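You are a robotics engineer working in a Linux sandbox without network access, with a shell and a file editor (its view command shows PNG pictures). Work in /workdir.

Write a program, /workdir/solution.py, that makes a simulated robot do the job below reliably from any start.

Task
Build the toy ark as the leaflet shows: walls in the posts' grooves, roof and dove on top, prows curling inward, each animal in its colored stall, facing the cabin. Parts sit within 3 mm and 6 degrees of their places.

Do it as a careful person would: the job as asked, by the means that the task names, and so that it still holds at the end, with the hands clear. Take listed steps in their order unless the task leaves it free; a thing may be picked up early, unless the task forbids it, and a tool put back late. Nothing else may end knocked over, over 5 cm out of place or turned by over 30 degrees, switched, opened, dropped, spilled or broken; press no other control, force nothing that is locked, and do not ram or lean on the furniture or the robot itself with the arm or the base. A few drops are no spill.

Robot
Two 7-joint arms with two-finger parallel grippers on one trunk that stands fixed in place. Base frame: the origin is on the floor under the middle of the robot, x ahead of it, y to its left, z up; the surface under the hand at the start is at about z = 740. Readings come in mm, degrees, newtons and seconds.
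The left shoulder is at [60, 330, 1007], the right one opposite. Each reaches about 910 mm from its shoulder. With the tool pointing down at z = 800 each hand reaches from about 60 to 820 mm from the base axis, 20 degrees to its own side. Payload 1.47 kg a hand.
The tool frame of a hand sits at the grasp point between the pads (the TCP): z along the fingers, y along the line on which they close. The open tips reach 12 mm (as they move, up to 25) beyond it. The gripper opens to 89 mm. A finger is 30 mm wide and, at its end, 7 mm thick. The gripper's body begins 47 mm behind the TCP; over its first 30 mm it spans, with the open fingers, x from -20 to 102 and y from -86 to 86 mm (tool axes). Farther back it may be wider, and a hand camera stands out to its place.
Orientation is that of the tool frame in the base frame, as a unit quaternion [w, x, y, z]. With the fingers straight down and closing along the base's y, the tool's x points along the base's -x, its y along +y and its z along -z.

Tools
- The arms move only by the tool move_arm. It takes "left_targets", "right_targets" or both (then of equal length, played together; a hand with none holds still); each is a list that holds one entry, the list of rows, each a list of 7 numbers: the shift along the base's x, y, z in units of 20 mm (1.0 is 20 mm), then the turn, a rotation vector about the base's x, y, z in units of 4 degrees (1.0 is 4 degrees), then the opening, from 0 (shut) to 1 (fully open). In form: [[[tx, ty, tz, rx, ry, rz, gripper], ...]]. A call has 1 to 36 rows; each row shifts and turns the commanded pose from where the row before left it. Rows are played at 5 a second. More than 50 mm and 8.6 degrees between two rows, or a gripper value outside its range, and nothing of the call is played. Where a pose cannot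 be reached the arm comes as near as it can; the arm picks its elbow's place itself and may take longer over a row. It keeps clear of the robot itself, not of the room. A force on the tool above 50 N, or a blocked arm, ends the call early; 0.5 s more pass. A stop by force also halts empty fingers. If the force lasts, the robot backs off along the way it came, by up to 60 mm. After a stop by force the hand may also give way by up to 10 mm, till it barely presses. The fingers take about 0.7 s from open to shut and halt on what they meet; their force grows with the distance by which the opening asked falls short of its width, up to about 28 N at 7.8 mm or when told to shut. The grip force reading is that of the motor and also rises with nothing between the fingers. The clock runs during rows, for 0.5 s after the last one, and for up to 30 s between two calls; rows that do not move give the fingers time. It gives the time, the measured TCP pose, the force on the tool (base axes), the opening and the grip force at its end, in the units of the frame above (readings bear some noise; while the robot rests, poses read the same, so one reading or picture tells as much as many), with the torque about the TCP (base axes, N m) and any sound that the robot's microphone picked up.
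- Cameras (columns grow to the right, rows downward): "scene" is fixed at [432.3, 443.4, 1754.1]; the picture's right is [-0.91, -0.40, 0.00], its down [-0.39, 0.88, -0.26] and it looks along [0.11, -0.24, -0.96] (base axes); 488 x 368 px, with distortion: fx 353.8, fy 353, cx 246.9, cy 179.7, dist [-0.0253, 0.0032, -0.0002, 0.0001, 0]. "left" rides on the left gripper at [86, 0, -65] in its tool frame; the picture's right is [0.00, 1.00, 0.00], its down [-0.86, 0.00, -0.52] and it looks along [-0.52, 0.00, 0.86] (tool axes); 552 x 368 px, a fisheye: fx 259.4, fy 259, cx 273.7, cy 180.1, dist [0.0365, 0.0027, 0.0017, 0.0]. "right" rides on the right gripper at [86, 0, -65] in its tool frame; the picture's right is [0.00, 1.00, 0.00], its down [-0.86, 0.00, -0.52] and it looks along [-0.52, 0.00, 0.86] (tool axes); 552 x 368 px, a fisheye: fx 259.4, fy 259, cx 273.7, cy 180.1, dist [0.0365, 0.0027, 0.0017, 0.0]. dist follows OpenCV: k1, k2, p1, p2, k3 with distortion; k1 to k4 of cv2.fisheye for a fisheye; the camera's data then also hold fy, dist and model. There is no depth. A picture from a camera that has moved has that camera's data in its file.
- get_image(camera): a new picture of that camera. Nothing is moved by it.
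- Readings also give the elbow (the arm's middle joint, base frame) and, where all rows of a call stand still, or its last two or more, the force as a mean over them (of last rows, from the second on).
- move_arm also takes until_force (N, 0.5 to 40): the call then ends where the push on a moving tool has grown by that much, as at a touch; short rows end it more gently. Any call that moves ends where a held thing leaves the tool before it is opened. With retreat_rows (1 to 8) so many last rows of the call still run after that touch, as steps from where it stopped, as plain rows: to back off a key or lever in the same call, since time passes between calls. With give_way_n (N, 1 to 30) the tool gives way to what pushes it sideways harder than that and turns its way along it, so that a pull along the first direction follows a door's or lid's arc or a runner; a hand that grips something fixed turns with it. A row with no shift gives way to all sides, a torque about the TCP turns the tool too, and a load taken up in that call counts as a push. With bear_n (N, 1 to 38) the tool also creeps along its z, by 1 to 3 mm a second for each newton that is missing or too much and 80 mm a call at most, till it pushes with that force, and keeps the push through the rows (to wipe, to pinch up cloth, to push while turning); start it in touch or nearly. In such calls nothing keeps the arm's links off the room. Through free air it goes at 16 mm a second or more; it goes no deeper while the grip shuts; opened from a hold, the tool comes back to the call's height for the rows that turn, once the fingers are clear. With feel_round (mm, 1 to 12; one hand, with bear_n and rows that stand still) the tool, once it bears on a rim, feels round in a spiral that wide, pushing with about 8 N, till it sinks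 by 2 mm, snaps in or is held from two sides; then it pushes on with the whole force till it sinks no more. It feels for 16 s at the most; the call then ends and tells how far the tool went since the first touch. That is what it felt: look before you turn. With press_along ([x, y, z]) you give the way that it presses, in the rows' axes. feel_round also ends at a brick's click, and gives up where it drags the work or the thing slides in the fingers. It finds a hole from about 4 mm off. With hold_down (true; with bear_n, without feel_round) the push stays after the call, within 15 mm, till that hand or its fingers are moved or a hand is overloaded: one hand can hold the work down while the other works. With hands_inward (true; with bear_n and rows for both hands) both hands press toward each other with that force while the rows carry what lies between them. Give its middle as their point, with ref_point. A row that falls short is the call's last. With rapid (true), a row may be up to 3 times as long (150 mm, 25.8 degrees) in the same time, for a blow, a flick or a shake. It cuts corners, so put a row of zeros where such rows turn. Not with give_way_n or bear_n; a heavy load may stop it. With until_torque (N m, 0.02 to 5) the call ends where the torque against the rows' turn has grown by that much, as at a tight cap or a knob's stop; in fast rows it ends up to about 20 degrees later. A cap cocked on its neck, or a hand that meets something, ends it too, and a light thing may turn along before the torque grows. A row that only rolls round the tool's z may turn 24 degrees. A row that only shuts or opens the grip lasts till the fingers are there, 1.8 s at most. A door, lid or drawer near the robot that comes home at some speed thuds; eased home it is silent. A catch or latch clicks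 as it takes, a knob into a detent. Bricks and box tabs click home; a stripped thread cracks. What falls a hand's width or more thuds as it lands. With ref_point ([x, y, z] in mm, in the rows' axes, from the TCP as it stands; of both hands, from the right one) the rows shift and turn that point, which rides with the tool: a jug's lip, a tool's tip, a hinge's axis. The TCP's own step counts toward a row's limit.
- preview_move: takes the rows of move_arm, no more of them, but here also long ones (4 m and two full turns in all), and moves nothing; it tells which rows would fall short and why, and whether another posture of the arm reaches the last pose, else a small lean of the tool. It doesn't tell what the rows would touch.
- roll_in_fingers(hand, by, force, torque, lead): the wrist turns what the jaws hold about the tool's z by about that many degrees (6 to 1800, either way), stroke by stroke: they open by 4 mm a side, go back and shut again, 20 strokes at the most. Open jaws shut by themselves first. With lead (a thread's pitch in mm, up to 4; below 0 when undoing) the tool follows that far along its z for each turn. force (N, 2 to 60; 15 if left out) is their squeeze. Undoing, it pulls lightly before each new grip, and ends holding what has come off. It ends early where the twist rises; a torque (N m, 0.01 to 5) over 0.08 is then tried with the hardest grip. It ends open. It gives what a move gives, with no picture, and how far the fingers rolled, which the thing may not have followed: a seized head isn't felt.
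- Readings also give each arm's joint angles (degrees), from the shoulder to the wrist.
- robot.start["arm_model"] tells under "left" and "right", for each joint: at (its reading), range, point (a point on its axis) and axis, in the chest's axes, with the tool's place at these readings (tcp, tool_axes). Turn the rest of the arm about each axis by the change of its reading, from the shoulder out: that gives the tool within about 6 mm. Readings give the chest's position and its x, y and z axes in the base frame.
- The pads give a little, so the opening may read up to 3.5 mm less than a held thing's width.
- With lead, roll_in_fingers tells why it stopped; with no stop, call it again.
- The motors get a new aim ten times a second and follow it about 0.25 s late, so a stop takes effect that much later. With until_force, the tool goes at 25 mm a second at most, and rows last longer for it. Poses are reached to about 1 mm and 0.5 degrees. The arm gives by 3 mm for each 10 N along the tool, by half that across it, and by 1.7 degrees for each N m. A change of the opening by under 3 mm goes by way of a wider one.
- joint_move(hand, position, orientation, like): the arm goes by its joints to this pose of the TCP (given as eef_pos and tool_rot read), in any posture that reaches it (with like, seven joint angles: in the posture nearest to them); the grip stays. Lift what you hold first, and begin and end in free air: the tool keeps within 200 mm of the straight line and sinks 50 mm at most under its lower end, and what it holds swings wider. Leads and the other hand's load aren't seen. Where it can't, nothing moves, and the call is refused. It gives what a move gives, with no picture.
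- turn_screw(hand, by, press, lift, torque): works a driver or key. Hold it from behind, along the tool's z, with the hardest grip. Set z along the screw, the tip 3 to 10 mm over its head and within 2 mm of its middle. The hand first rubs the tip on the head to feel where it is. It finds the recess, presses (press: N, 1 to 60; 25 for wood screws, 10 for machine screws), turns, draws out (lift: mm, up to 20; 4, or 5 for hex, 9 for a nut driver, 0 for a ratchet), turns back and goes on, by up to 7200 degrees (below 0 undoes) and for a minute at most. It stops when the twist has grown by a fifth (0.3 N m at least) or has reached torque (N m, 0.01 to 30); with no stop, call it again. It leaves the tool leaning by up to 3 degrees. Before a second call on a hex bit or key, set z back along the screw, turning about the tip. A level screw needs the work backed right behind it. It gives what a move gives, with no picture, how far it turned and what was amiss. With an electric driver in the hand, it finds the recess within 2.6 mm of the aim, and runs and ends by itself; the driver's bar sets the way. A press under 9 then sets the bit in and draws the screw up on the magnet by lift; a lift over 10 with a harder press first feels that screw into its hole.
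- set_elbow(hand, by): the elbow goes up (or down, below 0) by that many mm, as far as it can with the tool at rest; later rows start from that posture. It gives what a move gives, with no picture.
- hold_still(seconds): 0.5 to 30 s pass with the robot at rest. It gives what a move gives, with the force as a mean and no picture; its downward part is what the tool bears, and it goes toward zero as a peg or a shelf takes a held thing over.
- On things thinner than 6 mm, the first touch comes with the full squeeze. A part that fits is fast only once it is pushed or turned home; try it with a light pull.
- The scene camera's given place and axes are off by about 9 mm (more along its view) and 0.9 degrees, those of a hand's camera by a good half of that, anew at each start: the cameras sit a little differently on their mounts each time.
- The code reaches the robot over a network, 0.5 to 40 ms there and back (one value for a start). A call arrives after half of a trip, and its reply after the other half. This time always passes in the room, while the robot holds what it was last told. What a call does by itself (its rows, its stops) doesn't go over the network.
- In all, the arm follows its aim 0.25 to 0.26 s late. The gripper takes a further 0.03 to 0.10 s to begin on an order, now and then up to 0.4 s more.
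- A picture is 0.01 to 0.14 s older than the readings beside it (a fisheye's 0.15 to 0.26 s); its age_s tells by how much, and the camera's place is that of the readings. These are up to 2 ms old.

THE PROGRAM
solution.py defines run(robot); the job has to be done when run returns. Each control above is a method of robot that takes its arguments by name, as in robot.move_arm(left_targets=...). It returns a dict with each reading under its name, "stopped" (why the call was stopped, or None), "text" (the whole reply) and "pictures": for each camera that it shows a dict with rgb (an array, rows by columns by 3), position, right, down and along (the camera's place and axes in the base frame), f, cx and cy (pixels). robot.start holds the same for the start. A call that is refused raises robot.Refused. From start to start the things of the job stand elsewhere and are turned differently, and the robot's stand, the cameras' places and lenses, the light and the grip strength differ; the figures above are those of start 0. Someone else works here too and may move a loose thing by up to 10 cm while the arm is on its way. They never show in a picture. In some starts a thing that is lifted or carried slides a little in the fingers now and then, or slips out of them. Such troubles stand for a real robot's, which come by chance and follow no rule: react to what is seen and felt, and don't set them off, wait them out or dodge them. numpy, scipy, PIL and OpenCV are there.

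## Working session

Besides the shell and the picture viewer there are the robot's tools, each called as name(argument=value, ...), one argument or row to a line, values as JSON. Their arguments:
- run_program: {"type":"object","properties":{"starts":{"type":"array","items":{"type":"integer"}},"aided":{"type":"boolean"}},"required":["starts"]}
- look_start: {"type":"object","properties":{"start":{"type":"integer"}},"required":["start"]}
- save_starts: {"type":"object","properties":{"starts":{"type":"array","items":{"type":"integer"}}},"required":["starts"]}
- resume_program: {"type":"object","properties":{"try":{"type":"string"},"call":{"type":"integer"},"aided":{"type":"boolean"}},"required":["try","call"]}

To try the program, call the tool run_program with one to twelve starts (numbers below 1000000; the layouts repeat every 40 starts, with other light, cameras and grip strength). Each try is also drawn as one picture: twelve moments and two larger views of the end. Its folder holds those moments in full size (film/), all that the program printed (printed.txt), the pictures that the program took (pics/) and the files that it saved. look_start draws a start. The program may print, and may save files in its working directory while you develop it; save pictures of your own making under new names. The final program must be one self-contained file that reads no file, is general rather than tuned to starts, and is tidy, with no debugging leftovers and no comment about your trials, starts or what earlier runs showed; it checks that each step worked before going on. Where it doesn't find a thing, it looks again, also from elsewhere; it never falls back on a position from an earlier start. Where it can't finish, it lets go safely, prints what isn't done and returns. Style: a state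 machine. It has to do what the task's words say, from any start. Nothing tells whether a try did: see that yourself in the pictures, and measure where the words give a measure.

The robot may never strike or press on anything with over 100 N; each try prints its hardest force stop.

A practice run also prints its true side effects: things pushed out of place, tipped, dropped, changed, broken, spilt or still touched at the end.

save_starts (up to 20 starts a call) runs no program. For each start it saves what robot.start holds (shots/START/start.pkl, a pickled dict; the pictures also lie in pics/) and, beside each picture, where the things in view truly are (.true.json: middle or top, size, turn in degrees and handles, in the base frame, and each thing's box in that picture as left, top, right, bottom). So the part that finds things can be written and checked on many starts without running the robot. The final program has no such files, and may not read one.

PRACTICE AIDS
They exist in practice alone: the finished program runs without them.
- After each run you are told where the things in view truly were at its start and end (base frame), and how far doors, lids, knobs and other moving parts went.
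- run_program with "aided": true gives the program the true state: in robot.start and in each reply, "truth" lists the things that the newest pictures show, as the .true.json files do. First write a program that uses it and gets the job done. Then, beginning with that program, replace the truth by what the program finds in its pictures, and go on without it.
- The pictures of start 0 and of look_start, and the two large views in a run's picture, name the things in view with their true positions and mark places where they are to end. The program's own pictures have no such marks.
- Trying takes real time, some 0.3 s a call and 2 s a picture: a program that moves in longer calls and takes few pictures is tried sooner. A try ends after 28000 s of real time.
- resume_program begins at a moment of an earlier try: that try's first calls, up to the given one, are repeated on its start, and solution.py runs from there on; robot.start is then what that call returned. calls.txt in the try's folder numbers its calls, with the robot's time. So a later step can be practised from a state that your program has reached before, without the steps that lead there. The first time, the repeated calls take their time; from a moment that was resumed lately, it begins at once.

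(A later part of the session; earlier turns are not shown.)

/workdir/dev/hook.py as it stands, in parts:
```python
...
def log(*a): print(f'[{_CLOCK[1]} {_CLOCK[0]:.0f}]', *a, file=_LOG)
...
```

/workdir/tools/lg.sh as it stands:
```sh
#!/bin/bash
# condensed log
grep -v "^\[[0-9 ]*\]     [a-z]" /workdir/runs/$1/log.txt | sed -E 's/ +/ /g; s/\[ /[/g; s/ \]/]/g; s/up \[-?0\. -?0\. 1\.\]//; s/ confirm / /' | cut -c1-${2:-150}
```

```bash
cd /workdir; tail -32 src/d_scene.py; for s in 0 2; do echo "######## $s"; tools/lg.sh 024_start$s 170; done
```

```text
                if part.last_seen is not None:
                    rated += [(merit - 0.08, trial) for merit, trial in self.tumbled_candidates(part, views)]
            if not self.adopt(rated, CONVINCING):
                break

    def search_fixtures(self, views):
        """With the hull found: the table's extent, the leaflet behind the hull, the rack and the holder."""
        bare = cv2.morphologyEx((Layer(views, self.table, []).evidence(TABLE) > 0.45).astype("u1"),
                                cv2.MORPH_OPEN, np.ones((5, 5)))
        if bare.any():
            left, top, wide, high = cv2.boundingRect(bare)
            self.tabletop[:] = False
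            self.tabletop[max(top - 2, 0):, max(left - 2, 0):left + wide + 2] = True
        if self.leaflet.pose is None:
            model, start = self.leaflet.model, shift(self.hull.pose[:2, 3], self.table)
            steps = itertools.product(range(60, 300, 20), range(-240, 241, 40), (-12, 0, 12))
            poses = moved(start, start[:3, 3], list(steps))
            near = best_views(views, start[:3, 3] + 160 * X, 150, [], 6)
            score, pose = climb(model, poses[support(model, poses, near).argmax()], near, 22, 6, 8)
            if score > 0.3:
                self.leaflet.pose, self.leaflet.merit = pose, score
        self.search([self.rack], views, 45, 0.7)
        self.search([self.holder], views, 20, 0.7)
        if self.rack.pose is not None:
            self.rack.model = MODELS["rack"]

    def map_table(self, views):
        """For each cell of the table, how far it is to the table's edge or to something unknown."""
        layer = Layer(views, self.table, self.known())
        clutter = layer.average(lambda view, pixels: 1 - view.evidence(pixels, TABLE).clip(0)) > 0.65
        clutter = cv2.morphologyEx(clutter.astype("u1"), cv2.MORPH_OPEN, np.ones((5, 5))) | ~self.tabletop
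        self.bare = Layer.STEP * cv2.distanceTransform(np.pad(1 - clutter, 1), cv2.DIST_L2, 5)[1:-1, 1:-1]
######## 0
[0 0] state survey
[78 104] survey cpu 35 missing []
[78 104] [array([8.4 , -3.6 , -6.88, 0.36, 0.08, 0.18]), array([-0.05, -0.79, -4.48, -0.02, -0.1 , 0.24])]
[78 104] ===== left hull [717.2 163.1 739.9] yaw -85.8  cost 0.9 lean 14 PULL tool [144. -47. 67.]
[84 142] approach hull True 1.72 [0.06 0.17 0. 0. -0. 0.01] TRUE [-0.4 -0. 0.1] yaw -0 tilt 0
[84 142] state drag
[89 150] state search
[102 166] FOUND hull [703.5 161.1 739.9] yaw -94.3  1.78 False TRUE [0.5 -0.1 0.1] yaw 0 tilt 0 mine tilt 0
[102 166] search cpu 1 missing []
[102 166] ===== left hull [703.5 161.1 739.9] yaw -94.3  cost 0.9 lean 14 PULL tool [-144. -47. 67.]
[107 176] approach hull True 1.80 [0.52 0.49 0. 0. 0. 0.06] TRUE [0.1 0.5 0.1] yaw 0 tilt 0
[107 176] state drag
[112 184] state search
[125 198] FOUND hull [695.5 162.1 739.9] yaw -89.7  1.78 False TRUE [-0.5 -0.1 0.1] yaw -0 tilt 0 mine tilt 0
[125 198] search cpu 1 missing []
[125 198] ===== left post [536.5 523. 739.9] yaw 14.4  cost 1.6 lean 12 12 -> [732. 107. 780.] up [0. 0. 1.] tool [-0. -2. 76.]
[130 209] approach post True 1.61 [-0.23 -1.1 -0. 0. 0. -0.39] TRUE [0.4 0.2 0.1] yaw -0 tilt 0
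[134 217] picked w 20.1 of 20.0 dev [-1.16 0. 0.36 0. 0.13 0.]
[138 222] INJECT drop at [622. 327. 920.] 0.4621689759265839
[138 222] SETBACK in transport transport: dev drop
[138 222] state recover
[141 225] state search
[153 240] FOUND post [608.3 290.7 749.9] yaw 174.2 up [-0.92 -0.39 0.] 1.59 False TRUE [0.3 -0.1 0.1] yaw -68 tilt 90 mine tilt 90
[153 240] search cpu 12 missing []
[153 240] ===== left post [446.7 457.5 739.9] yaw 28.1  cost 1.6 lean 12 12 -> [732. 107. 780.] up [0. 0. 1.] tool [-0. -2. 76.]
[158 262] approach post True 1.71 [-0.4 0.99 -0. -0. -0. 0.46] TRUE [1.1 -1.2 0.1] yaw -1 tilt 0
[162 270] picked w 20.0 of 20.0 dev [-0.41 0. 0.2 0. 0.22 -0.]
[166 275] INJECT drop at [488. 421. 922.] 0.11354298032820176
[166 275] SETBACK in transport transport: dev drop
[166 275] state recover
[169 278] state search
[178 290] FOUND post [458. 451.1 749.9] yaw 120.1 up [-0.2 0.98 0.] 1.60 False TRUE [-0.4 -0.2 0.1] yaw -108 tilt 90 mine tilt 90
[178 290] search cpu 10 missing []
[178 290] ===== left post [526.5 426.3 739.9] yaw -111.9  cost 1.6 lean 12 12 -> [732. 107. 780.] up [0. 0. 1.] tool [-0. -2. 76.]
[183 311] approach post False -0.34 [-0. 0. -0. 0. 0. -0.] TRUE [16.5 48.7 0.1] yaw 177 tilt 0
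[183 311] SETBACK in approach approach: the post is not seen where it was
[183 311] state recover
[185 313] state search
[195 324] FOUND post [513.7 411.8 749.9] yaw -126.5 up [0.8 -0.6 0.] 1.59 False TRUE [-0.3 -0.2 0.1] yaw 6 tilt 90 mine tilt 90
[195 324] search cpu 11 missing []
[195 324] ===== left post [542.6 474.6 739.9] yaw 63.8  cost 1.6 lean 12 12 -> [732. 107. 780.] up [0. 0. 1.] tool [-0. -2. 76.]
[200 344] approach post True 1.78 [-0.31 0.99 -0. -0. -0. 0.83] TRUE [1.5 0.3 0.1] yaw 0 tilt 0
[204 352] picked w 19.9 of 20.0 dev [-0.36 0. -0.53 0. 0.22 0.]
[208 357] INJECT drop at [596. 348. 921.] 0.3338462455874639
[208 357] SETBACK in transport transport: dev drop
[208 357] state recover
[211 360] state search
[223 374] FOUND post [566.6 389.9 750.2] yaw 176.0 up [0.07 1. -0.01] 1.57 True TRUE [0.4 0.2 0.1] yaw -23 tilt 90 mine tilt 90
[223 374] search cpu 16 missing []
[223 374] ===== left post [458. 451.1 749.9] yaw 120.1 up [-0.2 0.98 0.] cost 7.7 lean 36 54 -> [732. 107. 780.]  tool [-26. -0. 50.]
[228 406] approach post True 1.64 [0. -0.39 -0.54 -0. -0. 0.] TRUE [-0.9 0.2 0.1] yaw -109 tilt 90
[232 414] picked w 20.0 of 20.0 dev [0.74 -0. -0.59 0. -0.02 0.]
[237 423] align hull True 1.83 [-0.54 0.14 -0. 0. 0. -0.09] TRUE [-0.6 -0.7 0.1] yaw -0 tilt 0
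[237 423] slippage 0.0 TRUE [0.5 0.2 0.6] yaw -91 tilt 0
[241 429] glide False [-0.14 -0.32 -4.82 -0.18 0.24 -0.38] [0.7 0.6 -0.3]
[242 430] glide True [0.46 -0.7 -13.32 0.04 0.24 -0.09] [1.2 1.1 -1.2]
[242 430] seated at [0.46 -0.7 0.68 0.04 0.24 -0.09] F [1.2 1.1 -1.2]
[246 435] release post True 1.59 [-0.44 -0.11 -0. 0.64 0.14 -0.09] TRUE [-0.2 -1.1 0.1] yaw -90 tilt 0
[246 435] ===== left post [608.3 290.7 749.9] yaw 174.2 up [-0.92 -0.39 0.] cost 8.8 lean 54 36 -> [731. 218. 780.]  tool [-24. -0. 79.]
[252 453] approach post True 1.62 [-0. 0.4 0.74 -0.05 -0. -0.] TRUE [0.8 0.6 0.1] yaw -76 tilt 90
[256 461] picked w 19.8 of 20.0 dev [0.73 0. -0.15 0. -0.04 0.]
[257 462] REFUSED joint_move it found no way there; nothing moved
[262 473] align hull True 1.71 [0.24 -0.55 0. 0. 0. 0.01] TRUE [-0. -0.4 0.1] yaw -0 tilt 0
[262 473] slippage 0.0 TRUE [-0.1 -0.5 -0.8] yaw -0 tilt 0
[266 478] glide False [0.52 0.13 -4.72 -0.07 -0.43 0.01] [-0.8 0.1 0.]
[267 480] glide True [0.32 0.03 -12.82 -0.07 -0.43 0.01] [-0.3 -0.2 0.5]
[267 480] seated at [0.32 0.03 1.18 -0.07 -0.43 0.01] F [-0.3 -0.2 0.5]
[271 485] release post True 1.64 [0.26 0.18 -0.02 0.36 0.52 0.11] TRUE [-0.5 -0.5 0.1] yaw -0 tilt 0
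[271 485] ===== left post [566.6 389.9 750.2] yaw 176.0 up [0.07 1. -0.01] cost 15.2 lean 12 12 -> [475. 543. 750.] STOP up [0. 1. 0.] tool [-0. 25. 38.]
[277 505] approach post True 1.76 [0.17 -1.08 0.55 -0.72 0.33 0.52] TRUE [0.8 -0.3 0.6] yaw -23 tilt 90
[281 514] picked w 20.2 of 20.0 dev [1.55 0. -0.4 0. 0.32 0.]
[286 525] slippage 0.0 TRUE [0.2 1.2 0.8] yaw -81 tilt 90
[290 531] glide True [0.37 -0.38 -0.02 -0. -0.4 0.04] [0.2 0.3 0.1]
[290 531] seated at [0.37 -0.38 -0.02 -0. -0.4 0.04] F [0.2 0.3 0.1]
[294 536] release post True 1.69 [0.41 -0. -0.91 0. -0.44 -0.] TRUE [-0.1 0.1 0.1] yaw -16 tilt 90
[294 536] ===== left post [475.4 543.9 749.9] yaw -0.4 up [-0.01 -1. -0.] cost 7.7 lean 45 45 -> [659. 217. 780.]  tool [-0. 25. 52.]
[300 547] approach post True 1.72 [-0.11 -0. -0.12 -0. -0.03 0.] TRUE [0.1 -0. 0.1] yaw -16 tilt 90
[304 555] picked w 19.8 of 20.0 dev [-0.13 0. -0.43 0. -0.1 0.]
[309 567] align hull True 1.71 [-0.01 0.15 0. 0. -0. -0.05] TRUE [-0.2 -0.5 0.1] yaw -0 tilt 0
[309 567] slippage 0.0 TRUE [0.4 0.1 0.1] yaw 90 tilt 0
[313 572] glide False [0.18 0.25 -4.81 0.08 -0.02 0.1] [-0.8 -0.7 0.6]
[314 574] glide True [-0.12 -0.15 -13.91 0.08 -0.02 0.1] [0. 0.6 0.5]
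[314 574] seated at [-0.12 -0.15 0.09 0.08 -0.02 0.1] F [0. 0.6 0.5]
[318 579] release post True 1.72 [0.05 0.38 -0.01 0.25 -0.56 0.08] TRUE [0.1 0. 0.1] yaw 90 tilt 0
[318 579] ===== left post [513.7 411.8 749.9] yaw -126.5 up [0.8 -0.6 0.] cost 21.8 lean 0 0 -> [490. 397. 750.] STOP up [0. -1. 0.] tool [-0. -22. 28.]
[324 595] approach post True 1.79 [2.29 0. -0.68 -0. 1.55 -0.] TRUE [0.3 0.2 0.1] yaw -10 tilt 90
[328 603] picked w 20.0 of 20.0 dev [0.19 0. 1.34 0. -0.25 0.]
[333 614] slippage 0.0 TRUE [-0.3 -0.2 -0.3] yaw 79 tilt 90
[337 620] glide True [0.14 0.14 0.48 0.09 -0.4 0.16] [-0.1 -1. 0.3]
[337 620] seated at [0.14 0.14 0.48 0.09 -0.4 0.16] F [-0.1 -1. 0.3]
[341 625] release post True 1.67 [0.59 -0. -0.27 0. -0.23 0.] TRUE [-0.4 0.3 0.1] yaw -9 tilt 90
[341 625] ===== left post [490.6 396.7 749.9] yaw 0.2 up [-0. 1. 0.] cost 14.6 lean 36 54 -> [580. -65. 740.] STOP  tool [-0. -26. 50.]
[347 636] approach post True 1.55 [0.11 -0. -0.01 -0. -0.3 0.] TRUE [-0.3 0.3 0.1] yaw -10 tilt 90
[351 644] picked w 19.8 of 20.0 dev [0.6 0. -0.61 0. -0. 0.]
[356 655] slippage 0.0 TRUE [-0.6 0.5 0.7] yaw 90 tilt 0
[360 661] glide True [-0.26 0.59 -0.75 0.36 0.14 0.07] [0.3 0.8 0.4]
[360 661] seated at [-0.26 0.59 -0.75 0.36 0.14 0.07] F [0.3 0.8 0.4]
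[364 666] release post True 1.33 [-0.03 -0.68 -0. -0. -0. 0.32] TRUE [-0. -0.7 0.1] yaw 90 tilt 0
[364 666] ===== left post [580. -64.3 739.9] yaw -179.7  cost 1.2 lean 0 0 -> [659. 107. 780.] up [-0. 0. 1.] tool [-0. 1. 73.]
[370 679] approach post True 1.53 [-0.2 1.47 -0. 0. -0. 0.35] TRUE [-0.2 0.8 0.1] yaw 89 tilt 0
[374 687] picked w 20.2 of 20.0 dev [-1.23 0. -1.36 -0. 0.16 -0.]
[378 691] INJECT drop at [627. 45. 947.] 0.6760900479535142
[378 691] SETBACK in transport transport: dev drop
[378 691] state recover
[381 694] state search
[400 718] FOUND post [616.7 11.8 749.9] yaw 97.2 up [-0.84 -0.54 0.] 1.63 False TRUE [-0.4 0.3 0.1] yaw -170 tilt 90 mine tilt 90
[400 718] search cpu 11 missing []
[400 718] ===== left post [616.7 11.8 749.9] yaw 97.2 up [-0.84 -0.54 0.] cost 15.6 lean 0 0 -> [512. 477. 750.] STOP up [1. 0. 0.] tool [22. -0. 67.]
[406 742] approach post True 1.82 [-0. 0.19 -0.63 0.01 -0. -0.] TRUE [-0.8 -0.2 0.1] yaw 176 tilt 90
[410 749] picked w 20.2 of 20.0 dev [-0.66 0. -0.16 0. -0.03 0.]
[415 761] slippage 0.0 TRUE [-0.6 -1.3 0.3] yaw -175 tilt 90
[419 767] glide True [-0.07 -0.92 -0.45 -0.15 -0.03 -0.1] [-0.4 0.1 0.1]
[419 767] seated at [-0.07 -0.92 -0.45 -0.15 -0.03 -0.1] F [-0.4 0.1 0.1]
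[423 772] release post True 1.67 [-0. -1.06 -0.01 -0.12 -0. -0.] TRUE [0.2 -0.5 0.1] yaw 66 tilt 90
[423 772] ===== left post [512.4 476.7 749.9] yaw -111.2 up [-0.5 -0.86 -0.] cost 7.7 lean 45 45 -> [659. 107. 780.]  tool [25. -0. 52.]
[429 786] approach post True 1.81 [-0. -0.43 0.69 -0.18 -0. 0.] TRUE [0.2 0.2 0.1] yaw 72 tilt 90
[433 794] picked w 20.0 of 20.0 dev [1. -0. 0.42 -0. 0.13 0.]
[438 804] align hull True 1.75 [0.16 -0.03 0. 0. 0. -0.2] TRUE [-0.2 -0.3 0.1] yaw 0 tilt 0
[438 804] slippage 0.0 TRUE [0. -0.1 -0.6] yaw -0 tilt 0
[442 810] glide True [-0.08 -0.07 -1.31 -0.19 -0.31 -0.12] [1.2 1.1 -0.8]
[443 813] rub 1.0 [0.02 -0.26 -7.16 -0.09 -0.2 -0.16] [0.4 -1.5 0.4]
[444 814] glide True [-0.07 -0.14 -13.32 0.02 -0.1 -0.21] [0.4 -1.2 0.4]
[444 814] seated at [-0.07 -0.14 0.68 0.02 -0.1 -0.21] F [0.4 -1.2 0.4]
[448 819] release post True 1.80 [-0.27 -0.35 -0.05 -0.1 -0.26 0.11] TRUE [-0.6 -0.6 0.1] yaw -0 tilt 0
[448 819] state inspect
[489 880] inspect hull True 1.76 [0.19 0.08 0. 0. -0. 0.12] TRUE [-0.2 -0.1 0.1] yaw -0 tilt 0
[489 880] state finish
[491 886] END [] cpu 162 MB 204 setbacks 5
######## 2
[0 0] state survey
[78 111] survey cpu 34 missing []
[78 111] [array([-1.95, -2.41, 1.51, -0.63, 0.46, -0.31]), array([5.57, 2.37, 4.45, -0.11, 0.39, 0.33])]
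[78 111] ===== right hull [699.4 -12.8 739.7] yaw -87.2  cost 0.9 lean 14 PULL tool [144. -47. 67.]
[85 151] approach hull True 1.79 [-0.09 0.48 0. 0. -0. -0.09] TRUE [-0.9 -0.3 0.3] yaw 0 tilt 0
[85 151] state drag
[90 159] state search
[103 176] FOUND hull [693.5 -14. 739.7] yaw -91.1  1.83 False TRUE [-0.5 0. 0.3] yaw 0 tilt 0 mine tilt 0
[103 176] search cpu 1 missing []
[103 176] ===== right post [530.7 233. 739.7] yaw 12.9  cost 2.3 lean 12 12 -> [728. -70. 780.] up [-0. 0. 1.] tool [-0. -2. 76.]
[108 192] approach post True 1.77 [-0.35 0.75 -0. 0. -0. 1.94] TRUE [0.8 -0.6 0.3] yaw -1 tilt 0
[113 201] INJECT slide [0. -3.89 -0.44 -4.49 0. 0.]
[113 201] picked w 19.9 of 20.0 dev [0. 0. 0. -0. 0. -0.]
[114 202] REFUSED joint_move it found no way there; nothing moved
[119 212] align hull True 1.83 [-0.1 -0.05 -0. -0. 0. 0.03] TRUE [-0.4 -0.1 0.3] yaw 0 tilt 0
[119 212] slippage -4.5 TRUE [-1.8 -0. -0.6] yaw -1 tilt 4
[119 212] state measure
[136 233] measured [0.16 -4.73 0.09 -4.67 0.06 -0.01] vs injected [0.16 -0.88 0.46 -0.18 0.06 -0.] TRUE [0.1 0.3 0.2] yaw 0 tilt 17 mine tilt 17 cpu 0.5
[141 244] align hull True 1.85 [-0.23 0.06 -0. -0. 0. 0.] TRUE [-0.5 -0.3 0.3] yaw 0 tilt 0
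[145 249] glide True [0.14 0.37 -0.42 0.01 -0.23 -0.1] [0.4 0.2 0.6]
[146 252] rub 1.0 [0.35 0.17 -6.62 0.01 -0.23 -0.1] [0.2 0.5 -0.3]
[147 253] glide True [0.35 0.42 -13.31 0.12 -0.23 -0.1] [0.4 -0.4 0.7]
[147 253] seated at [0.35 0.42 0.69 0.12 -0.23 -0.1] F [0.4 -0.4 0.7]
[151 258] release post True 1.44 [-0.03 -0.55 -0.03 -0.66 0.01 -0.04] TRUE [-0.4 -0.7 0.3] yaw 0 tilt 0
[151 258] ===== left post [568.8 378.3 739.7] yaw 13.7  cost 1.7 lean 12 12 -> [731. 41. 780.] up [0. 0. 1.] tool [-2. -0. 76.]
[158 273] approach post True 1.67 [0.56 0.03 -0. 0. -0. -0.22] TRUE [-0.3 -0.5 0.3] yaw 1 tilt 0
[163 281] INJECT slide [5.22 -0. -5.99 -0. -4.22 -0.]
[163 281] picked w 20.1 of 20.0 dev [0. 0. 0. 0. 0. 0.]
[168 290] align hull True 1.84 [0.62 -0.27 -0. 0. -0. 0.04] TRUE [-0.2 0.3 0.3] yaw 0 tilt 0
[168 290] slippage 0.0 TRUE [1.7 0.4 -6.] yaw -0 tilt 4
[170 294] glide True [0.56 0.3 5.24 0.13 -0.29 -0.19] [0.2 1.2 0.6]
[170 294] state withdraw
[171 295] state measure
[188 314] measured [4.43 -0.1 -5.48 -0.19 -4.42 -0.01] vs injected [-0.75 -0.1 0.57 -0.19 -0.2 -0.] TRUE [0.3 0.1 0.2] yaw 0 tilt 8 mine tilt 7 cpu 0.6
[193 326] align hull True 1.83 [-0.47 -0.15 -0. -0. 0. -0.07] TRUE [-0.1 -0.2 0.3] yaw 0 tilt 0
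[197 332] glide False [-0.16 -0.23 -4.43 -0.24 0.13 0.1] [0.6 0.2 -1.]
[198 334] glide True [0.23 0.08 -13.53 -0.24 0.13 0.1] [1. 0.3 0.8]
[198 334] seated at [0.23 0.08 0.47 -0.24 0.13 0.1] F [1. 0.3 0.8]
[202 339] release post True 1.69 [-0.42 -0. -0.03 -0.19 0.73 0.02] TRUE [-0.3 0.4 0.3] yaw 0 tilt 0
[202 339] ===== left post [481.7 363.7 739.7] yaw -91.4  cost 1.2 lean 0 0 -> [658. 42. 780.] up [0. -0. 1.] tool [1. -0. 73.]
[208 352] approach post True 1.71 [0.62 0.17 -0. -0. -0. 0.11] TRUE [0.2 0.9 0.3] yaw 0 tilt 0
[213 361] INJECT slide [2.49 0. -6.8 0. -2.43 0.]
[213 361] picked w 20.3 of 20.0 dev [0. 0. 0. 0. -0. 0.]
[218 370] align hull True 1.86 [0.3 0.14 -0. -0. -0. -0.11] TRUE [-0.2 0.1 0.3] yaw 0 tilt 0
[218 370] slippage -7.5 TRUE [0. -0.3 -5.8] yaw 0 tilt 2
[218 370] state measure
[235 388] measured [1.72 -0.04 -5.62 -0.14 -2.48 -0.06] vs injected [-0.73 -0.04 1.22 -0.14 -0.05 -0.06] TRUE [0. -0.1 -0.5] yaw 0 tilt 2 mine tilt 3 cpu 0.6
[240 398] align hull True 1.89 [-0.4 0.43 -0. 0. -0. 0.17] TRUE [-0.6 -0.3 0.3] yaw 0 tilt 0
[244 403] glide False [-0.28 -0.01 -3.97 -0. 0.12 -0.12] [-0.7 0.3 0.3]
[245 405] glide True [0.07 0.08 -13.09 -0.08 -0.29 -0.12] [0. -2. 0.5]
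[245 405] seated at [0.07 0.08 0.91 -0.08 -0.29 -0.12] F [0. -2. 0.5]
[249 410] release post True 1.80 [-0.74 0.16 -0.04 -0.11 0.51 -0.08] TRUE [0.6 0.4 0.3] yaw 0 tilt 0
[249 410] ===== left post [475.1 323. 739.7] yaw 64.6  cost 1.6 lean 12 12 -> [657. -68. 780.] up [-0. -0. 1.] tool [1. -0. 76.]
[255 419] approach post True 1.81 [-0.06 0.47 -0. -0. -0. 0.76] TRUE [0.3 -0.1 0.3] yaw -0 tilt 0
[260 427] INJECT slide [0.59 -0. -9.33 -0. -0.13 -0.]
[260 427] picked w 20.0 of 20.0 dev [0. 0. 0. 0. 0. 0.]
[265 436] align hull True 1.87 [0.45 0. -0. 0. -0. -0.03] TRUE [-0.6 0.2 0.3] yaw 0 tilt 0
[265 436] slippage -9.0 TRUE [-0.7 -0.3 -9.2] yaw -1 tilt 0
[265 436] state measure
[282 454] measured [0.35 0.09 -8.6 -0.02 -0.45 -0.02] vs injected [-0.24 0.09 0.73 -0.02 -0.32 -0.02] TRUE [-0.7 0.2 -0.1] yaw 0 tilt 12 mine tilt 13 cpu 0.6
[287 463] align hull True 1.87 [-0.04 -0.31 -0. -0. -0. -0.01] TRUE [-0.3 0.1 0.3] yaw 0 tilt 0
[291 469] glide False [0.28 -0.28 -3.96 -0.13 -0.05 0.07] [0.6 -0.2 -0.4]
[292 470] glide True [0.17 0.08 -12.86 -0.02 -0.05 0.06] [0.7 -0.1 1.5]
[292 470] seated at [0.17 0.08 1.14 -0.02 -0.05 0.06] F [0.7 -0.1 1.5]
[296 476] release post True 1.90 [-0.36 0. -0.02 -0.18 0.55 -0.03] TRUE [-0.2 0.6 0.3] yaw 0 tilt 0
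[296 476] ===== left window wall [674.8 372.4 745.9] yaw -0.1  cost 5.2 lean 36 36 -> [729. -15. 794.] up [-0. 0. 1.] tool [-9. -0. 72.]
[302 487] approach window wall True 1.80 [0.11 -0.63 0.01 -0.47 0.48 -0.04] TRUE [-0.2 0.1 0.6] yaw 0 tilt 0
[307 495] INJECT slide [-2.15 0.01 -3.25 0. 2.32 -0.]
[307 495] picked w 5.9 of 6.1 dev [0. 0. -0. 0. -0. 0.]
[308 496] REFUSED joint_move it found no way there; nothing moved
[309 500] REFUSED joint_move it found no way there; nothing moved
[312 506] REFUSED joint_move it found no way there; nothing moved
[313 507] SETBACK in transport transport: the left arm finds no way to [729. -6. 958.]
[313 507] state recover
[315 509] REFUSED joint_move it found no way there; nothing moved
[316 510] REFUSED joint_move it found no way there; nothing moved
[319 515] REFUSED joint_move it found no way there; nothing moved
[320 516] SETBACK in transport transport: the left arm finds no way to [729. -6. 958.]
[320 516] state recover
[322 518] REFUSED joint_move it found no way there; nothing moved
[323 519] REFUSED joint_move it found no way there; nothing moved
[326 525] REFUSED joint_move it found no way there; nothing moved
[327 526] SETBACK in transport transport: the left arm finds no way to [729. -6. 958.]
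[327 526] state recover
[329 528] REFUSED joint_move it found no way there; nothing moved
[330 528] REFUSED joint_move it found no way there; nothing moved
[333 534] REFUSED joint_move it found no way there; nothing moved
[334 535] SETBACK in transport transport: the left arm finds no way to [729. -6. 958.]
[334 535] state recover
[336 537] REFUSED joint_move it found no way there; nothing moved
[337 538] REFUSED joint_move it found no way there; nothing moved
[340 543] REFUSED joint_move it found no way there; nothing moved
[341 544] SETBACK in transport transport: the left arm finds no way to [729. -6. 958.]
[341 544] state recover
[343 546] REFUSED joint_move it found no way there; nothing moved
[344 547] REFUSED joint_move it found no way there; nothing moved
[347 552] REFUSED joint_move it found no way there; nothing moved
[348 553] SETBACK in transport transport: the left arm finds no way to [729. -6. 958.]
[348 553] state recover
[350 555] REFUSED joint_move it found no way there; nothing moved
[351 556] REFUSED joint_move it found no way there; nothing moved
[354 562] REFUSED joint_move it found no way there; nothing moved
[355 562] SETBACK in transport transport: the left arm finds no way to [729. -6. 958.]
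[355 562] state recover
[357 565] REFUSED joint_move it found no way there; nothing moved
[358 565] REFUSED joint_move it found no way there; nothing moved
[361 571] REFUSED joint_move it found no way there; nothing moved
[362 572] SETBACK in transport transport: the left arm finds no way to [729. -6. 958.]
[362 572] state recover
[364 574] REFUSED joint_move it found no way there; nothing moved
[365 575] REFUSED joint_move it found no way there; nothing moved
[368 580] REFUSED joint_move it found no way there; nothing moved
[369 581] SETBACK in transport transport: the left arm finds no way to [729. -6. 958.]
[369 581] state recover
[371 583] REFUSED joint_move it found no way there; nothing moved
[372 584] REFUSED joint_move it found no way there; nothing moved
[375 590] REFUSED joint_move it found no way there; nothing moved
[376 590] SETBACK in transport transport: the left arm finds no way to [729. -6. 958.]
[376 590] state recover
[378 592] REFUSED joint_move it found no way there; nothing moved
[379 593] REFUSED joint_move it found no way there; nothing moved
[382 599] REFUSED joint_move it found no way there; nothing moved
[383 600] SETBACK in transport transport: the left arm finds no way to [729. -6. 958.]
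[383 600] state recover
[385 602] REFUSED joint_move it found no way there; nothing moved
[386 602] REFUSED joint_move it found no way there; nothing moved
[389 608] REFUSED joint_move it found no way there; nothing moved
[390 609] SETBACK in transport transport: the left arm finds no way to [729. -6. 958.]
[390 609] state recover
[392 611] REFUSED joint_move it found no way there; nothing moved
[393 612] REFUSED joint_move it found no way there; nothing moved
[396 617] REFUSED joint_move it found no way there; nothing moved
[397 618] SETBACK in transport transport: the left arm finds no way to [729. -6. 958.]
[397 618] state recover
[399 620] REFUSED joint_move it found no way there; nothing moved
[400 621] REFUSED joint_move it found no way there; nothing moved
[403 627] REFUSED joint_move it found no way there; nothing moved
[404 627] SETBACK in transport transport: the left arm finds no way to [729. -6. 958.]
[404 627] state recover
[406 629] REFUSED joint_move it found no way there; nothing moved
[407 630] REFUSED joint_move it found no way there; nothing moved
[410 636] REFUSED joint_move it found no way there; nothing moved
[411 637] SETBACK in transport transport: the left arm finds no way to [729. -6. 958.]
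[411 637] state recover
[413 639] REFUSED joint_move it found no way there; nothing moved
[414 640] REFUSED joint_move it found no way there; nothing moved
[417 645] REFUSED joint_move it found no way there; nothing moved
[418 646] SETBACK in transport transport: the left arm finds no way to [729. -6. 958.]
[418 646] state recover
[420 648] REFUSED joint_move it found no way there; nothing moved
[421 649] REFUSED joint_move it found no way there; nothing moved
[424 654] REFUSED joint_move it found no way there; nothing moved
[425 655] SETBACK in transport transport: the left arm finds no way to [729. -6. 958.]
[425 655] state recover
[427 657] REFUSED joint_move it found no way there; nothing moved
[428 658] REFUSED joint_move it found no way there; nothing moved
[431 664] REFUSED joint_move it found no way there; nothing moved
[432 664] SETBACK in transport transport: the left arm finds no way to [729. -6. 958.]
[432 664] state recover
[434 666] REFUSED joint_move it found no way there; nothing moved
[435 667] REFUSED joint_move it found no way there; nothing moved
[438 673] REFUSED joint_move it found no way there; nothing moved
[439 674] SETBACK in transport transport: the left arm finds no way to [729. -6. 958.]
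[439 674] state recover
[441 676] REFUSED joint_move it found no way there; nothing moved
[442 676] REFUSED joint_move it found no way there; nothing moved
[445 682] REFUSED joint_move it found no way there; nothing moved
[446 683] SETBACK in transport transport: the left arm finds no way to [729. -6. 958.]
[446 683] state recover
[448 685] REFUSED joint_move it found no way there; nothing moved
[449 686] REFUSED joint_move it found no way there; nothing moved
[452 691] REFUSED joint_move it found no way there; nothing moved
[453 692] SETBACK in transport transport: the left arm finds no way to [729. -6. 958.]
[453 692] state recover
[455 694] REFUSED joint_move it found no way there; nothing moved
[456 695] REFUSED joint_move it found no way there; nothing moved
[459 701] REFUSED joint_move it found no way there; nothing moved
[460 701] SETBACK in transport transport: the left arm finds no way to [729. -6. 958.]
[460 701] state recover
[462 704] REFUSED joint_move it found no way there; nothing moved
[463 704] REFUSED joint_move it found no way there; nothing moved
[466 710] REFUSED joint_move it found no way there; nothing moved
[467 711] SETBACK in transport transport: the left arm finds no way to [729. -6. 958.]
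[467 711] state recover
[469 713] REFUSED joint_move it found no way there; nothing moved
[470 714] REFUSED joint_move it found no way there; nothing moved
[473 719] REFUSED joint_move it found no way there; nothing moved
[474 720] SETBACK in transport transport: the left arm finds no way to [729. -6. 958.]
[474 720] state recover
[476 722] REFUSED joint_move it found no way there; nothing moved
[477 723] REFUSED joint_move it found no way there; nothing moved
[480 728] REFUSED joint_move it found no way there; nothing moved
[481 729] SETBACK in transport transport: the left arm finds no way to [729. -6. 958.]
[481 729] state recover
[483 731] REFUSED joint_move it found no way there; nothing moved
[484 732] REFUSED joint_move it found no way there; nothing moved
[487 738] REFUSED joint_move it found no way there; nothing moved
[488 738] SETBACK in transport transport: the left arm finds no way to [729. -6. 958.]
[488 738] state recover
[490 740] REFUSED joint_move it found no way there; nothing moved
[491 741] REFUSED joint_move it found no way there; nothing moved
[494 747] REFUSED joint_move it found no way there; nothing moved
[495 748] SETBACK in transport transport: the left arm finds no way to [729. -6. 958.]
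[495 748] state recover
[497 750] REFUSED joint_move it found no way there; nothing moved
[498 750] REFUSED joint_move it found no way there; nothing moved
[501 756] REFUSED joint_move it found no way there; nothing moved
[502 757] SETBACK in transport transport: the left arm finds no way to [729. -6. 958.]
[502 757] state recover
[504 759] REFUSED joint_move it found no way there; nothing moved
[505 760] REFUSED joint_move it found no way there; nothing moved
[508 766] REFUSED joint_move it found no way there; nothing moved
[509 766] SETBACK in transport transport: the left arm finds no way to [729. -6. 958.]
[509 766] state recover
[511 768] REFUSED joint_move it found no way there; nothing moved
[512 769] REFUSED joint_move it found no way there; nothing moved
[515 775] REFUSED joint_move it found no way there; nothing moved
[516 776] SETBACK in transport transport: the left arm finds no way to [729. -6. 958.]
[516 776] state recover
[518 778] REFUSED joint_move it found no way there; nothing moved
[519 778] REFUSED joint_move it found no way there; nothing moved
[522 784] REFUSED joint_move it found no way there; nothing moved
[523 785] SETBACK in transport transport: the left arm finds no way to [729. -6. 958.]
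[523 785] state recover
[525 787] REFUSED joint_move it found no way there; nothing moved
[526 788] REFUSED joint_move it found no way there; nothing moved
[529 793] REFUSED joint_move it found no way there; nothing moved
[530 794] SETBACK in transport transport: the left arm finds no way to [729. -6. 958.]
[530 794] state recover
[532 796] REFUSED joint_move it found no way there; nothing moved
[533 797] REFUSED joint_move it found no way there; nothing moved
[536 802] REFUSED joint_move it found no way there; nothing moved
[537 803] SETBACK in transport transport: the left arm finds no way to [729. -6. 958.]
[537 803] state recover
[539 805] REFUSED joint_move it found no way there; nothing moved
[540 806] REFUSED joint_move it found no way there; nothing moved
[543 812] REFUSED joint_move it found no way there; nothing moved
[544 812] SETBACK in transport transport: the left arm finds no way to [729. -6. 958.]
[544 812] state recover
[546 815] REFUSED joint_move it found no way there; nothing moved
[547 815] REFUSED joint_move it found no way there; nothing moved
[550 821] REFUSED joint_move it found no way there; nothing moved
[551 822] SETBACK in transport transport: the left arm finds no way to [729. -6. 958.]
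[551 822] state recover
[553 824] REFUSED joint_move it found no way there; nothing moved
[554 825] REFUSED joint_move it found no way there; nothing moved
[557 830] REFUSED joint_move it found no way there; nothing moved
[558 831] SETBACK in transport transport: the left arm finds no way to [729. -6. 958.]
[558 831] state recover
[560 833] REFUSED joint_move it found no way there; nothing moved
[561 834] REFUSED joint_move it found no way there; nothing moved
[564 840] REFUSED joint_move it found no way there; nothing moved
[565 840] SETBACK in transport transport: the left arm finds no way to [729. -6. 958.]
[565 840] state recover
[567 842] REFUSED joint_move it found no way there; nothing moved
[568 843] REFUSED joint_move it found no way there; nothing moved
[571 849] REFUSED joint_move it found no way there; nothing moved
[572 850] SETBACK in transport transport: the left arm finds no way to [729. -6. 958.]
[572 850] state recover
[574 852] REFUSED joint_move it found no way there; nothing moved
[575 852] REFUSED joint_move it found no way there; nothing moved
[578 858] REFUSED joint_move it found no way there; nothing moved
[579 859] SETBACK in transport transport: the left arm finds no way to [729. -6. 958.]
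[579 859] state recover
[581 861] REFUSED joint_move it found no way there; nothing moved
[582 862] REFUSED joint_move it found no way there; nothing moved
[585 867] REFUSED joint_move it found no way there; nothing moved
[586 868] SETBACK in transport transport: the left arm finds no way to [729. -6. 958.]
[586 868] state recover
[588 870] REFUSED joint_move it found no way there; nothing moved
[589 871] REFUSED joint_move it found no way there; nothing moved
[592 877] REFUSED joint_move it found no way there; nothing moved
[593 877] state finish
[599 897] END ['window wall', 'door wall', 'end wall', 'end wall'] cpu 61 MB 203 setbacks 41
```

```bash
cd /workdir; sed -n 300,325p runs/024_start2/calls.txt | cut -c1-300; grep -c REFUSED runs/02[34]_*/log.txt
```

```text
300 485.6 s move_arm
301 486.6 s hold_still
302 486.6 s get_image
303 487.5 s move_arm
304 489.4 s move_arm
305 491.4 s move_arm
306 492.3 s move_arm
307 495.4 s move_arm
308 496.5 s move_arm
309 500.5 s joint_move
310 501.2 s move_arm
311 503.7 s joint_move
312 506.2 s joint_move
313 506.9 s move_arm
314 507.9 s hold_still
315 508.9 s hold_still
316 509.7 s joint_move
317 510.5 s move_arm
318 513.0 s joint_move
319 515.4 s joint_move
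320 516.2 s move_arm
321 517.2 s hold_still
322 518.2 s hold_still
323 519.0 s joint_move
324 519.7 s move_arm
325 522.2 s joint_move
runs/023_start0/log.txt:1
runs/023_start1/log.txt:2
runs/023_start2/log.txt:4
runs/023_start24/log.txt:1
runs/023_start25/log.txt:2
runs/023_start31/log.txt:0
runs/023_start36/log.txt:4
runs/023_start39/log.txt:0
runs/023_start5/log.txt:1
runs/023_start6/log.txt:2
runs/023_start8/log.txt:1
runs/023_start9/log.txt:2
runs/024_start0/log.txt:1
runs/024_start1/log.txt:0
runs/024_start2/log.txt:124
runs/024_start22/log.txt:1
runs/024_start24/log.txt:0
runs/024_start25/log.txt:0
runs/024_start31/log.txt:0
runs/024_start36/log.txt:1
runs/024_start39/log.txt:1
runs/024_start5/log.txt:3
runs/024_start6/log.txt:1
runs/024_start8/log.txt:0
```

```bash
cd /workdir; cat > tools/lg2.sh <<'EOF'
#!/bin/bash
# very condensed log
grep -v "^\[[0-9 ]*\]     [a-z]" /workdir/runs/$1/log.txt | grep -v -E "confirm (approach|align|release) [a-z ]* True|picked w|slippage 0.0|state (recover|search|drag|withdraw)|glide False|search cpu.*\[\]|array|SETBACK in transport transport: dev drop|seated at|glide True|rub " | sed -E 's/ +/ /g; s/\[ /[/g; s/ \]/]/g; s/up \[-?0\. -?0\. 1\.\]//g; s/ confirm / /' | cut -c1-${2:-160}
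EOF
chmod +x tools/lg2.sh; for s in 6 8 24; do echo "######## $s"; tools/lg2.sh 024_start$s 190; done
```

```text
######## 6
[0 0] state survey
[78 109] survey cpu 37 missing []
[78 109] ===== left elephant [817.9 212.8 739.8] yaw 60.5  cost 8.9 lean 24 24 -> [464. -300. 740.] STOP ROUGH  tool [1. 6. 38.]
[88 155] state measure
[105 173] measured [-0.42 -0.32 1.32 1.3 1.51 -0.33] vs injected mine tilt 25 cpu 0.8
[118 196] ===== left giraffe [787.9 51.1 739.7] yaw -47.7  cost 8.6 lean 24 24 -> [544. 330. 740.] STOP  tool [-17. -0. 52.]
[141 233] ===== left post [476. 470.9 739.8] yaw -19.5  cost 1.4 lean 0 0 -> [699. 93. 780.]  tool [-0. -2. 73.]
[165 274] ===== left post [531.6 539. 739.8] yaw 83.8  cost 1.2 lean 0 0 -> [701. 203. 780.]  tool [-0. 1. 73.]
[190 315] ===== left post [550.5 462.6 739.7] yaw 92.5  cost 1.2 lean 0 0 -> [629. 205. 780.]  tool [1. -0. 73.]
[214 350] ===== left post [542.1 419.6 739.8] yaw -95.8  cost 1.2 lean 0 0 -> [626. 95. 780.]  tool [-0. 1. 73.]
[239 392] ===== left window wall [674.8 521.6 745.7] yaw 0.4  cost 0.9 lean 0 0 -> [700. 149. 794.]  tool [-0. -0. 58.]
[253 416] INJECT drop at [699. 154. 953.] 0.9771457250801157
[275 443] FOUND window wall [686.5 161.7 834.8] yaw 20.4 up [-0.08 -0.69 -0.72] 1.01 True TRUE [-1.8 1.6 -12.1] yaw -13 tilt 90 mine tilt 136
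[275 443] ===== left door wall [675. 446.2 745.8] yaw 0.0  cost 2.9 lean 12 12 -> [628. 150. 794.]  tool [-18. -0. 60.]
[289 494] INJECT drop at [654. 235. 967.] 0.7829933667407762
[311 520] FOUND door wall [675.4 446. 745.8] yaw 0.2 up [-0. 0.02 1.] 1.09 False mine tilt 1
[311 520] ===== left door wall [675.4 446. 745.8] yaw 0.2 up [-0. 0.02 1.] cost 3.1 lean 12 12 -> [628. 150. 794.]  tool [-18. -0. 60.]
[317 548] approach door wall False 0.31 [-0. 0. 0. 0. 0. 0.] 
[317 548] SETBACK in approach approach: the door wall is not seen where it was
[339 576] search cpu 12 missing ['door wall']
[377 635] search cpu 12 missing ['door wall']
[377 635] REFUSED joint_move it found no way there; nothing moved
[416 705] FOUND door wall [691.1 406.5 732.1] yaw -175.4 up [-0.85 0. 0.52] 1.05 True mine tilt 59
[416 705] ===== left door wall [691.1 406.5 732.1] yaw -175.4 up [-0.85 0. 0.52] cost 14.0 lean 35 24 -> [675. 446. 746.] STOP  tool [-35. -0. 62.]
[441 775] state measure
[459 797] measured [0. 0. 0. 0. 0. 0.] vs injected mine tilt 24 cpu 0.6
[475 824] state measure
[493 847] measured [0. 0. 0. 0. 0. 0.] vs injected mine tilt 24 cpu 0.6
[509 874] state measure
[527 896] measured [0. 0. 0. 0. 0. 0.] vs injected mine tilt 24 cpu 0.6
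[531 909] END ['window wall', 'door wall', 'end wall', 'end wall'] cpu 149 MB 210 setbacks 3
######## 8
[0 0] state survey
[78 108] survey cpu 34 missing []
[78 108] ===== left hull [717.7 -4.4 739.5] yaw -91.1  cost 0.9 lean 14 PULL tool [-144. -47. 67.]
[103 175] FOUND hull [709.6 -3.4 739.5] yaw -86.6  1.81 False TRUE [0.4 0.4 0.5] yaw -0 tilt 0 mine tilt 0
[103 175] ===== right hull [709.6 -3.4 739.5] yaw -86.6  cost 0.9 lean 14 PULL tool [144. -47. 67.]
[126 208] FOUND hull [700.3 -4.9 739.5] yaw -92.0  1.82 False TRUE [-0.3 -0.1 0.5] yaw -0 tilt 0 mine tilt 0
[126 208] ===== left hull [700.3 -4.9 739.5] yaw -92.0  cost 0.9 lean 14 PULL tool [-144. -47. 67.]
[151 248] FOUND hull [693.6 -4.5 739.5] yaw -88.1  1.77 False TRUE [-0.6 0.5 0.5] yaw 0 tilt 0 mine tilt 0
[151 248] ===== left giraffe [837.7 -50.1 739.5] yaw 159.2  cost 11.7 lean 36 36 -> [519. -16. 740.] STOP  tool [23. -0. 71.]
[174 289] ===== left post [618.9 384.3 739.5] yaw -31.9  cost 3.1 lean 24 24 -> [731. -58. 780.]  tool [-0. -8. 77.]
[185 312] INJECT slide [0. 4.05 -7.6 3.05 -0. 0.]
[190 318] slippage -6.5 TRUE [2.6 -0.1 -6.7] yaw 0 tilt 3
[190 318] state measure
[207 336] measured [0.15 4.57 -8.34 3.24 0.02 0.01] vs injected [0.15 0.48 -0.76 0.19 0.02 0.01] TRUE [0.1 0.1 1.6] yaw 0 tilt 21 mine tilt 21 cpu 0.6
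[222 360] ===== left post [530.3 354.4 739.5] yaw -79.5  cost 1.6 lean 12 12 -> [728. 52. 780.]  tool [-2. -0. 76.]
[233 379] INJECT slide [-4.98 0. -8.97 0. 4.63 -0.]
[238 389] slippage -8.0 TRUE [-2.5 0. -8.7] yaw -0 tilt 5
[238 389] state measure
[255 409] measured [-5.49 0.15 -7.42 -0.12 4.72 -0.02] vs injected [-0.63 0.15 1.5 -0.12 0.09 -0.02] TRUE [0.2 0.3 -0.7] yaw 0 tilt 17 mine tilt 17 cpu 0.6
[274 442] ===== left post [570.8 234.8 739.5] yaw 14.9  cost 1.2 lean 0 0 -> [656. 49. 780.]  tool [-0. 1. 73.]
[285 461] INJECT slide [-0. 4.62 -8.45 4.93 -0. -0.]
[290 468] slippage -10.5 TRUE [-0.3 0.2 -8.4] yaw 0 tilt 5
[290 468] state measure
[307 486] measured [0.13 4.32 -7.22 4.75 -0.09 0.05] vs injected [0.13 -0.2 1.25 -0.18 -0.09 0.05] TRUE [-0.1 0.3 -1.] yaw 0 tilt 5 mine tilt 5 cpu 0.7
[323 512] ===== left post [547.4 277.6 739.5] yaw 106.0  cost 1.6 lean 12 12 -> [659. -61. 780.]  tool [1. -0. 76.]
[334 531] INJECT slide [27.18 -0. -3.1 0. -22.8 0.]
[339 540] slippage -5.5 TRUE [-10.1 0. -6.4] yaw 1 tilt 23
[339 540] state measure
[356 558] measured [26.75 -0.22 -2.25 -0.16 -22.82 -0.09] vs injected [-0.06 -0.22 0.95 -0.17 -0.03 -0.06] TRUE [-0.1 0.2 -0.5] yaw 0 tilt 35 mine tilt 35 cpu 0.6
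[371 581] ===== left end wall [725.2 334.1 745.5] yaw 0.2  cost 4.1 lean 24 24 -> [696. -60. 794.]  tool [-6. -0. 72.]
[385 607] INJECT drop at [723. 234. 945.] 0.27140963815803176
[407 640] search cpu 11 missing ['end wall']
[445 700] FOUND end wall [775.4 223.2 761.3] yaw -49.2 up [-0.78 -0.61 -0.16] 1.03 True TRUE [-0.8 -0.6 -2.7] yaw -178 tilt 99 mine tilt 99
[445 700] ===== left end wall [725.4 257.6 745.5] yaw 0.3  cost 4.1 lean 24 24 -> [696. -60. 794.]  tool [-6. -0. 72.]
[459 737] INJECT drop at [708. 40. 948.] 0.6400306374228318
[481 770] FOUND end wall [844.7 -28. 739.2] yaw -3.5  1.23 True TRUE [0.2 -0.1 1.3] yaw -179 tilt 180 mine tilt 0
[481 770] ===== left end wall [775.4 223.2 761.3] yaw -49.2 up [-0.78 -0.61 -0.16] cost 32.7 lean 28 12 -> [512. 341. 743.] STOP ROUGH up [0. 1. 0.] tool [0. 22. 38.]
[491 809] state measure
[508 828] measured [-1.01 -1.61 0.66 0.29 0.5 1.11] vs injected TRUE [0.4 -0.9 0.6] yaw -180 tilt 78 mine tilt 78 cpu 0.5
[521 850] ===== left end wall [514.1 339.2 742.5] yaw 30.1 up [0.5 -0.86 0.] cost 20.5 lean 54 36 -> [555. -95. 740.] STOP ROUGH  tool [0. 23. 44.]
[531 878] state measure
[548 899] measured [0.31 0.14 -2.75 -0.12 -0. 0.17] vs injected TRUE [-0.5 0.3 1.2] yaw 180 tilt 36 mine tilt 36 cpu 0.5
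[551 911] END ['end wall', 'end wall'] cpu 114 MB 204 setbacks 2
######## 24
[0 0] state survey
[78 106] survey cpu 36 missing []
[78 106] ===== right hull [716.5 -37.6 739.9] yaw -87.1  cost 0.9 lean 14 PULL tool [144. -47. 67.]
[103 173] FOUND hull [702.1 -40.4 739.9] yaw -95.5  1.80 False TRUE [-0.1 0.4 0.1] yaw 0 tilt 0 mine tilt 0
[103 173] ===== right giraffe [605.3 -51.1 739.9] yaw -76.8  cost 8.7 lean 0 0 -> [539. 65. 740.] STOP  tool [14. -0. 85.]
[121 204] state measure
[138 223] measured [8.05 0.24 -2.26 0.2 -8.12 -0.13] vs injected mine tilt 8 cpu 0.6
[151 246] ===== left hull [702.1 -40.4 739.9] yaw -95.5  cost 0.9 lean 14 PULL tool [-144. -47. 67.]
[177 288] FOUND hull [687.7 -38.6 739.9] yaw -87.8  1.81 False TRUE [0.3 -0.4 0.1] yaw -0 tilt 0 mine tilt 0
[177 288] ===== right hull [687.7 -38.6 739.9] yaw -87.8  cost 0.9 lean 14 PULL tool [144. -47. 67.]
[200 321] FOUND hull [681.1 -39.7 739.9] yaw -91.5  1.82 False TRUE [-0.1 -0.3 0.1] yaw 0 tilt 0 mine tilt 0
[200 321] ===== right elephant [517.9 -308.6 739.9] yaw -87.3  cost 0.8 lean 0 0 -> [700. -136. 787.]  tool [-6. -0. 44.]
[213 343] INJECT drop at [561. -274. 907.] 0.21556074645473572
[228 362] FOUND elephant [567.8 -329.1 748.1] yaw -59.5 up [-0.86 -0.51 -0.02] 1.56 False mine tilt 91
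[228 362] ===== left elephant [521.5 169.5 739.9] yaw -89.4  cost 8.4 lean 36 36 -> [700. -136. 787.]  tool [22. -0. 39.]
[242 400] INJECT drop at [545. 72. 922.] 0.5285453840721455
[257 416] search cpu 10 missing ['elephant']
[294 476] FOUND elephant [473.5 50. 747.9] yaw -74.1 up [0.93 0.26 0.26] 1.18 True mine tilt 75
[294 476] ===== right elephant [473.5 50. 747.9] yaw -74.1 up [0.93 0.26 0.26] cost 22.1 lean 11 6 -> [490. -283. 748.] STOP ROUGH up [0. -1. -0.] tool [1. -25. 27.]
[303 518] state measure
[320 536] measured [2.3 1.42 0.34 2.88 -4.11 0.21] vs injected mine tilt 83 cpu 0.8
[333 560] ===== left elephant [489.9 -283.4 748.1] yaw 59.0 up [-0.86 0.52 -0.02] cost 15.3 lean 37 54 -> [451. -310. 740.] STOP ROUGH  tool [1. -23. 31.]
[354 599] FOUND dove [627.6 -109.2 745.9] yaw -57.8 up [-0.85 -0.53 0.] 1.46 False TRUE [-0.1 -1.2 0.1] yaw -0 tilt 90 mine tilt 90
[354 599] ===== right elephant [490.6 -283.7 748.1] yaw 58.9 up [-0.86 0.52 -0.02] cost 15.2 lean 37 54 -> [554. -220. 740.] STOP ROUGH  tool [1. -23. 31.]
[363 632] state measure
[380 650] measured [0.08 -0.78 0.03 -0.49 -0.27 0.52] vs injected mine tilt 54 cpu 0.6
[393 674] ===== right elephant [554.5 -220.3 739.9] yaw -1.2  cost 0.8 lean 0 0 -> [658. -135. 787.]  tool [-6. -0. 44.]
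[417 714] ===== left giraffe [431.8 125.9 739.9] yaw -89.4  cost 1.8 lean 12 12 -> [705. 56. 787.]  tool [-14. -0. 51.]
[437 742] FOUND giraffe [539.7 55.4 748.] yaw 0.5 up [0.01 -1. -0.01] 1.50 False mine tilt 91
[437 742] ===== left giraffe [431.6 125.6 739.9] yaw -89.9  cost 1.8 lean 12 12 -> [705. 56. 787.]  tool [-14. -0. 51.]
[450 771] INJECT drop at [490. 111. 924.] 0.2172868485244436
[465 787] FOUND giraffe [471.6 187.2 773.4] yaw 118.3 up [-0.4 0.74 -0.54] 1.56 False TRUE [-0.3 -0.4 0.2] yaw -0 tilt 122 mine tilt 122
[465 787] ===== left giraffe [539.7 55.4 748.] yaw 0.5 up [0.01 -1. -0.01] cost 26.7 lean 1 1 -> [560. 61. 748.] STOP ROUGH up [0. 1. -0.] tool [0. 19. 5.]
[474 817] state measure
[491 835] measured [0.5 -0.82 0.5 -0.53 -0.41 1.07] vs injected mine tilt 90 cpu 0.5
[504 861] ===== right giraffe [561.7 60.9 748.] yaw -119.4 up [-0.87 0.49 -0.01] cost 17.7 lean 37 54 -> [484. 94. 740.] STOP ROUGH  tool [-4. 23. 38.]
[515 886] state measure
[532 904] measured [1.23 1.14 1.65 2.6 -1.6 1.28] vs injected mine tilt 57 cpu 0.6
[532 904] END ['elephant', 'giraffe', 'giraffe', 'lion', 'lion', 'sheep', 'sheep'] cpu 154 MB 204 setbacks 3
```

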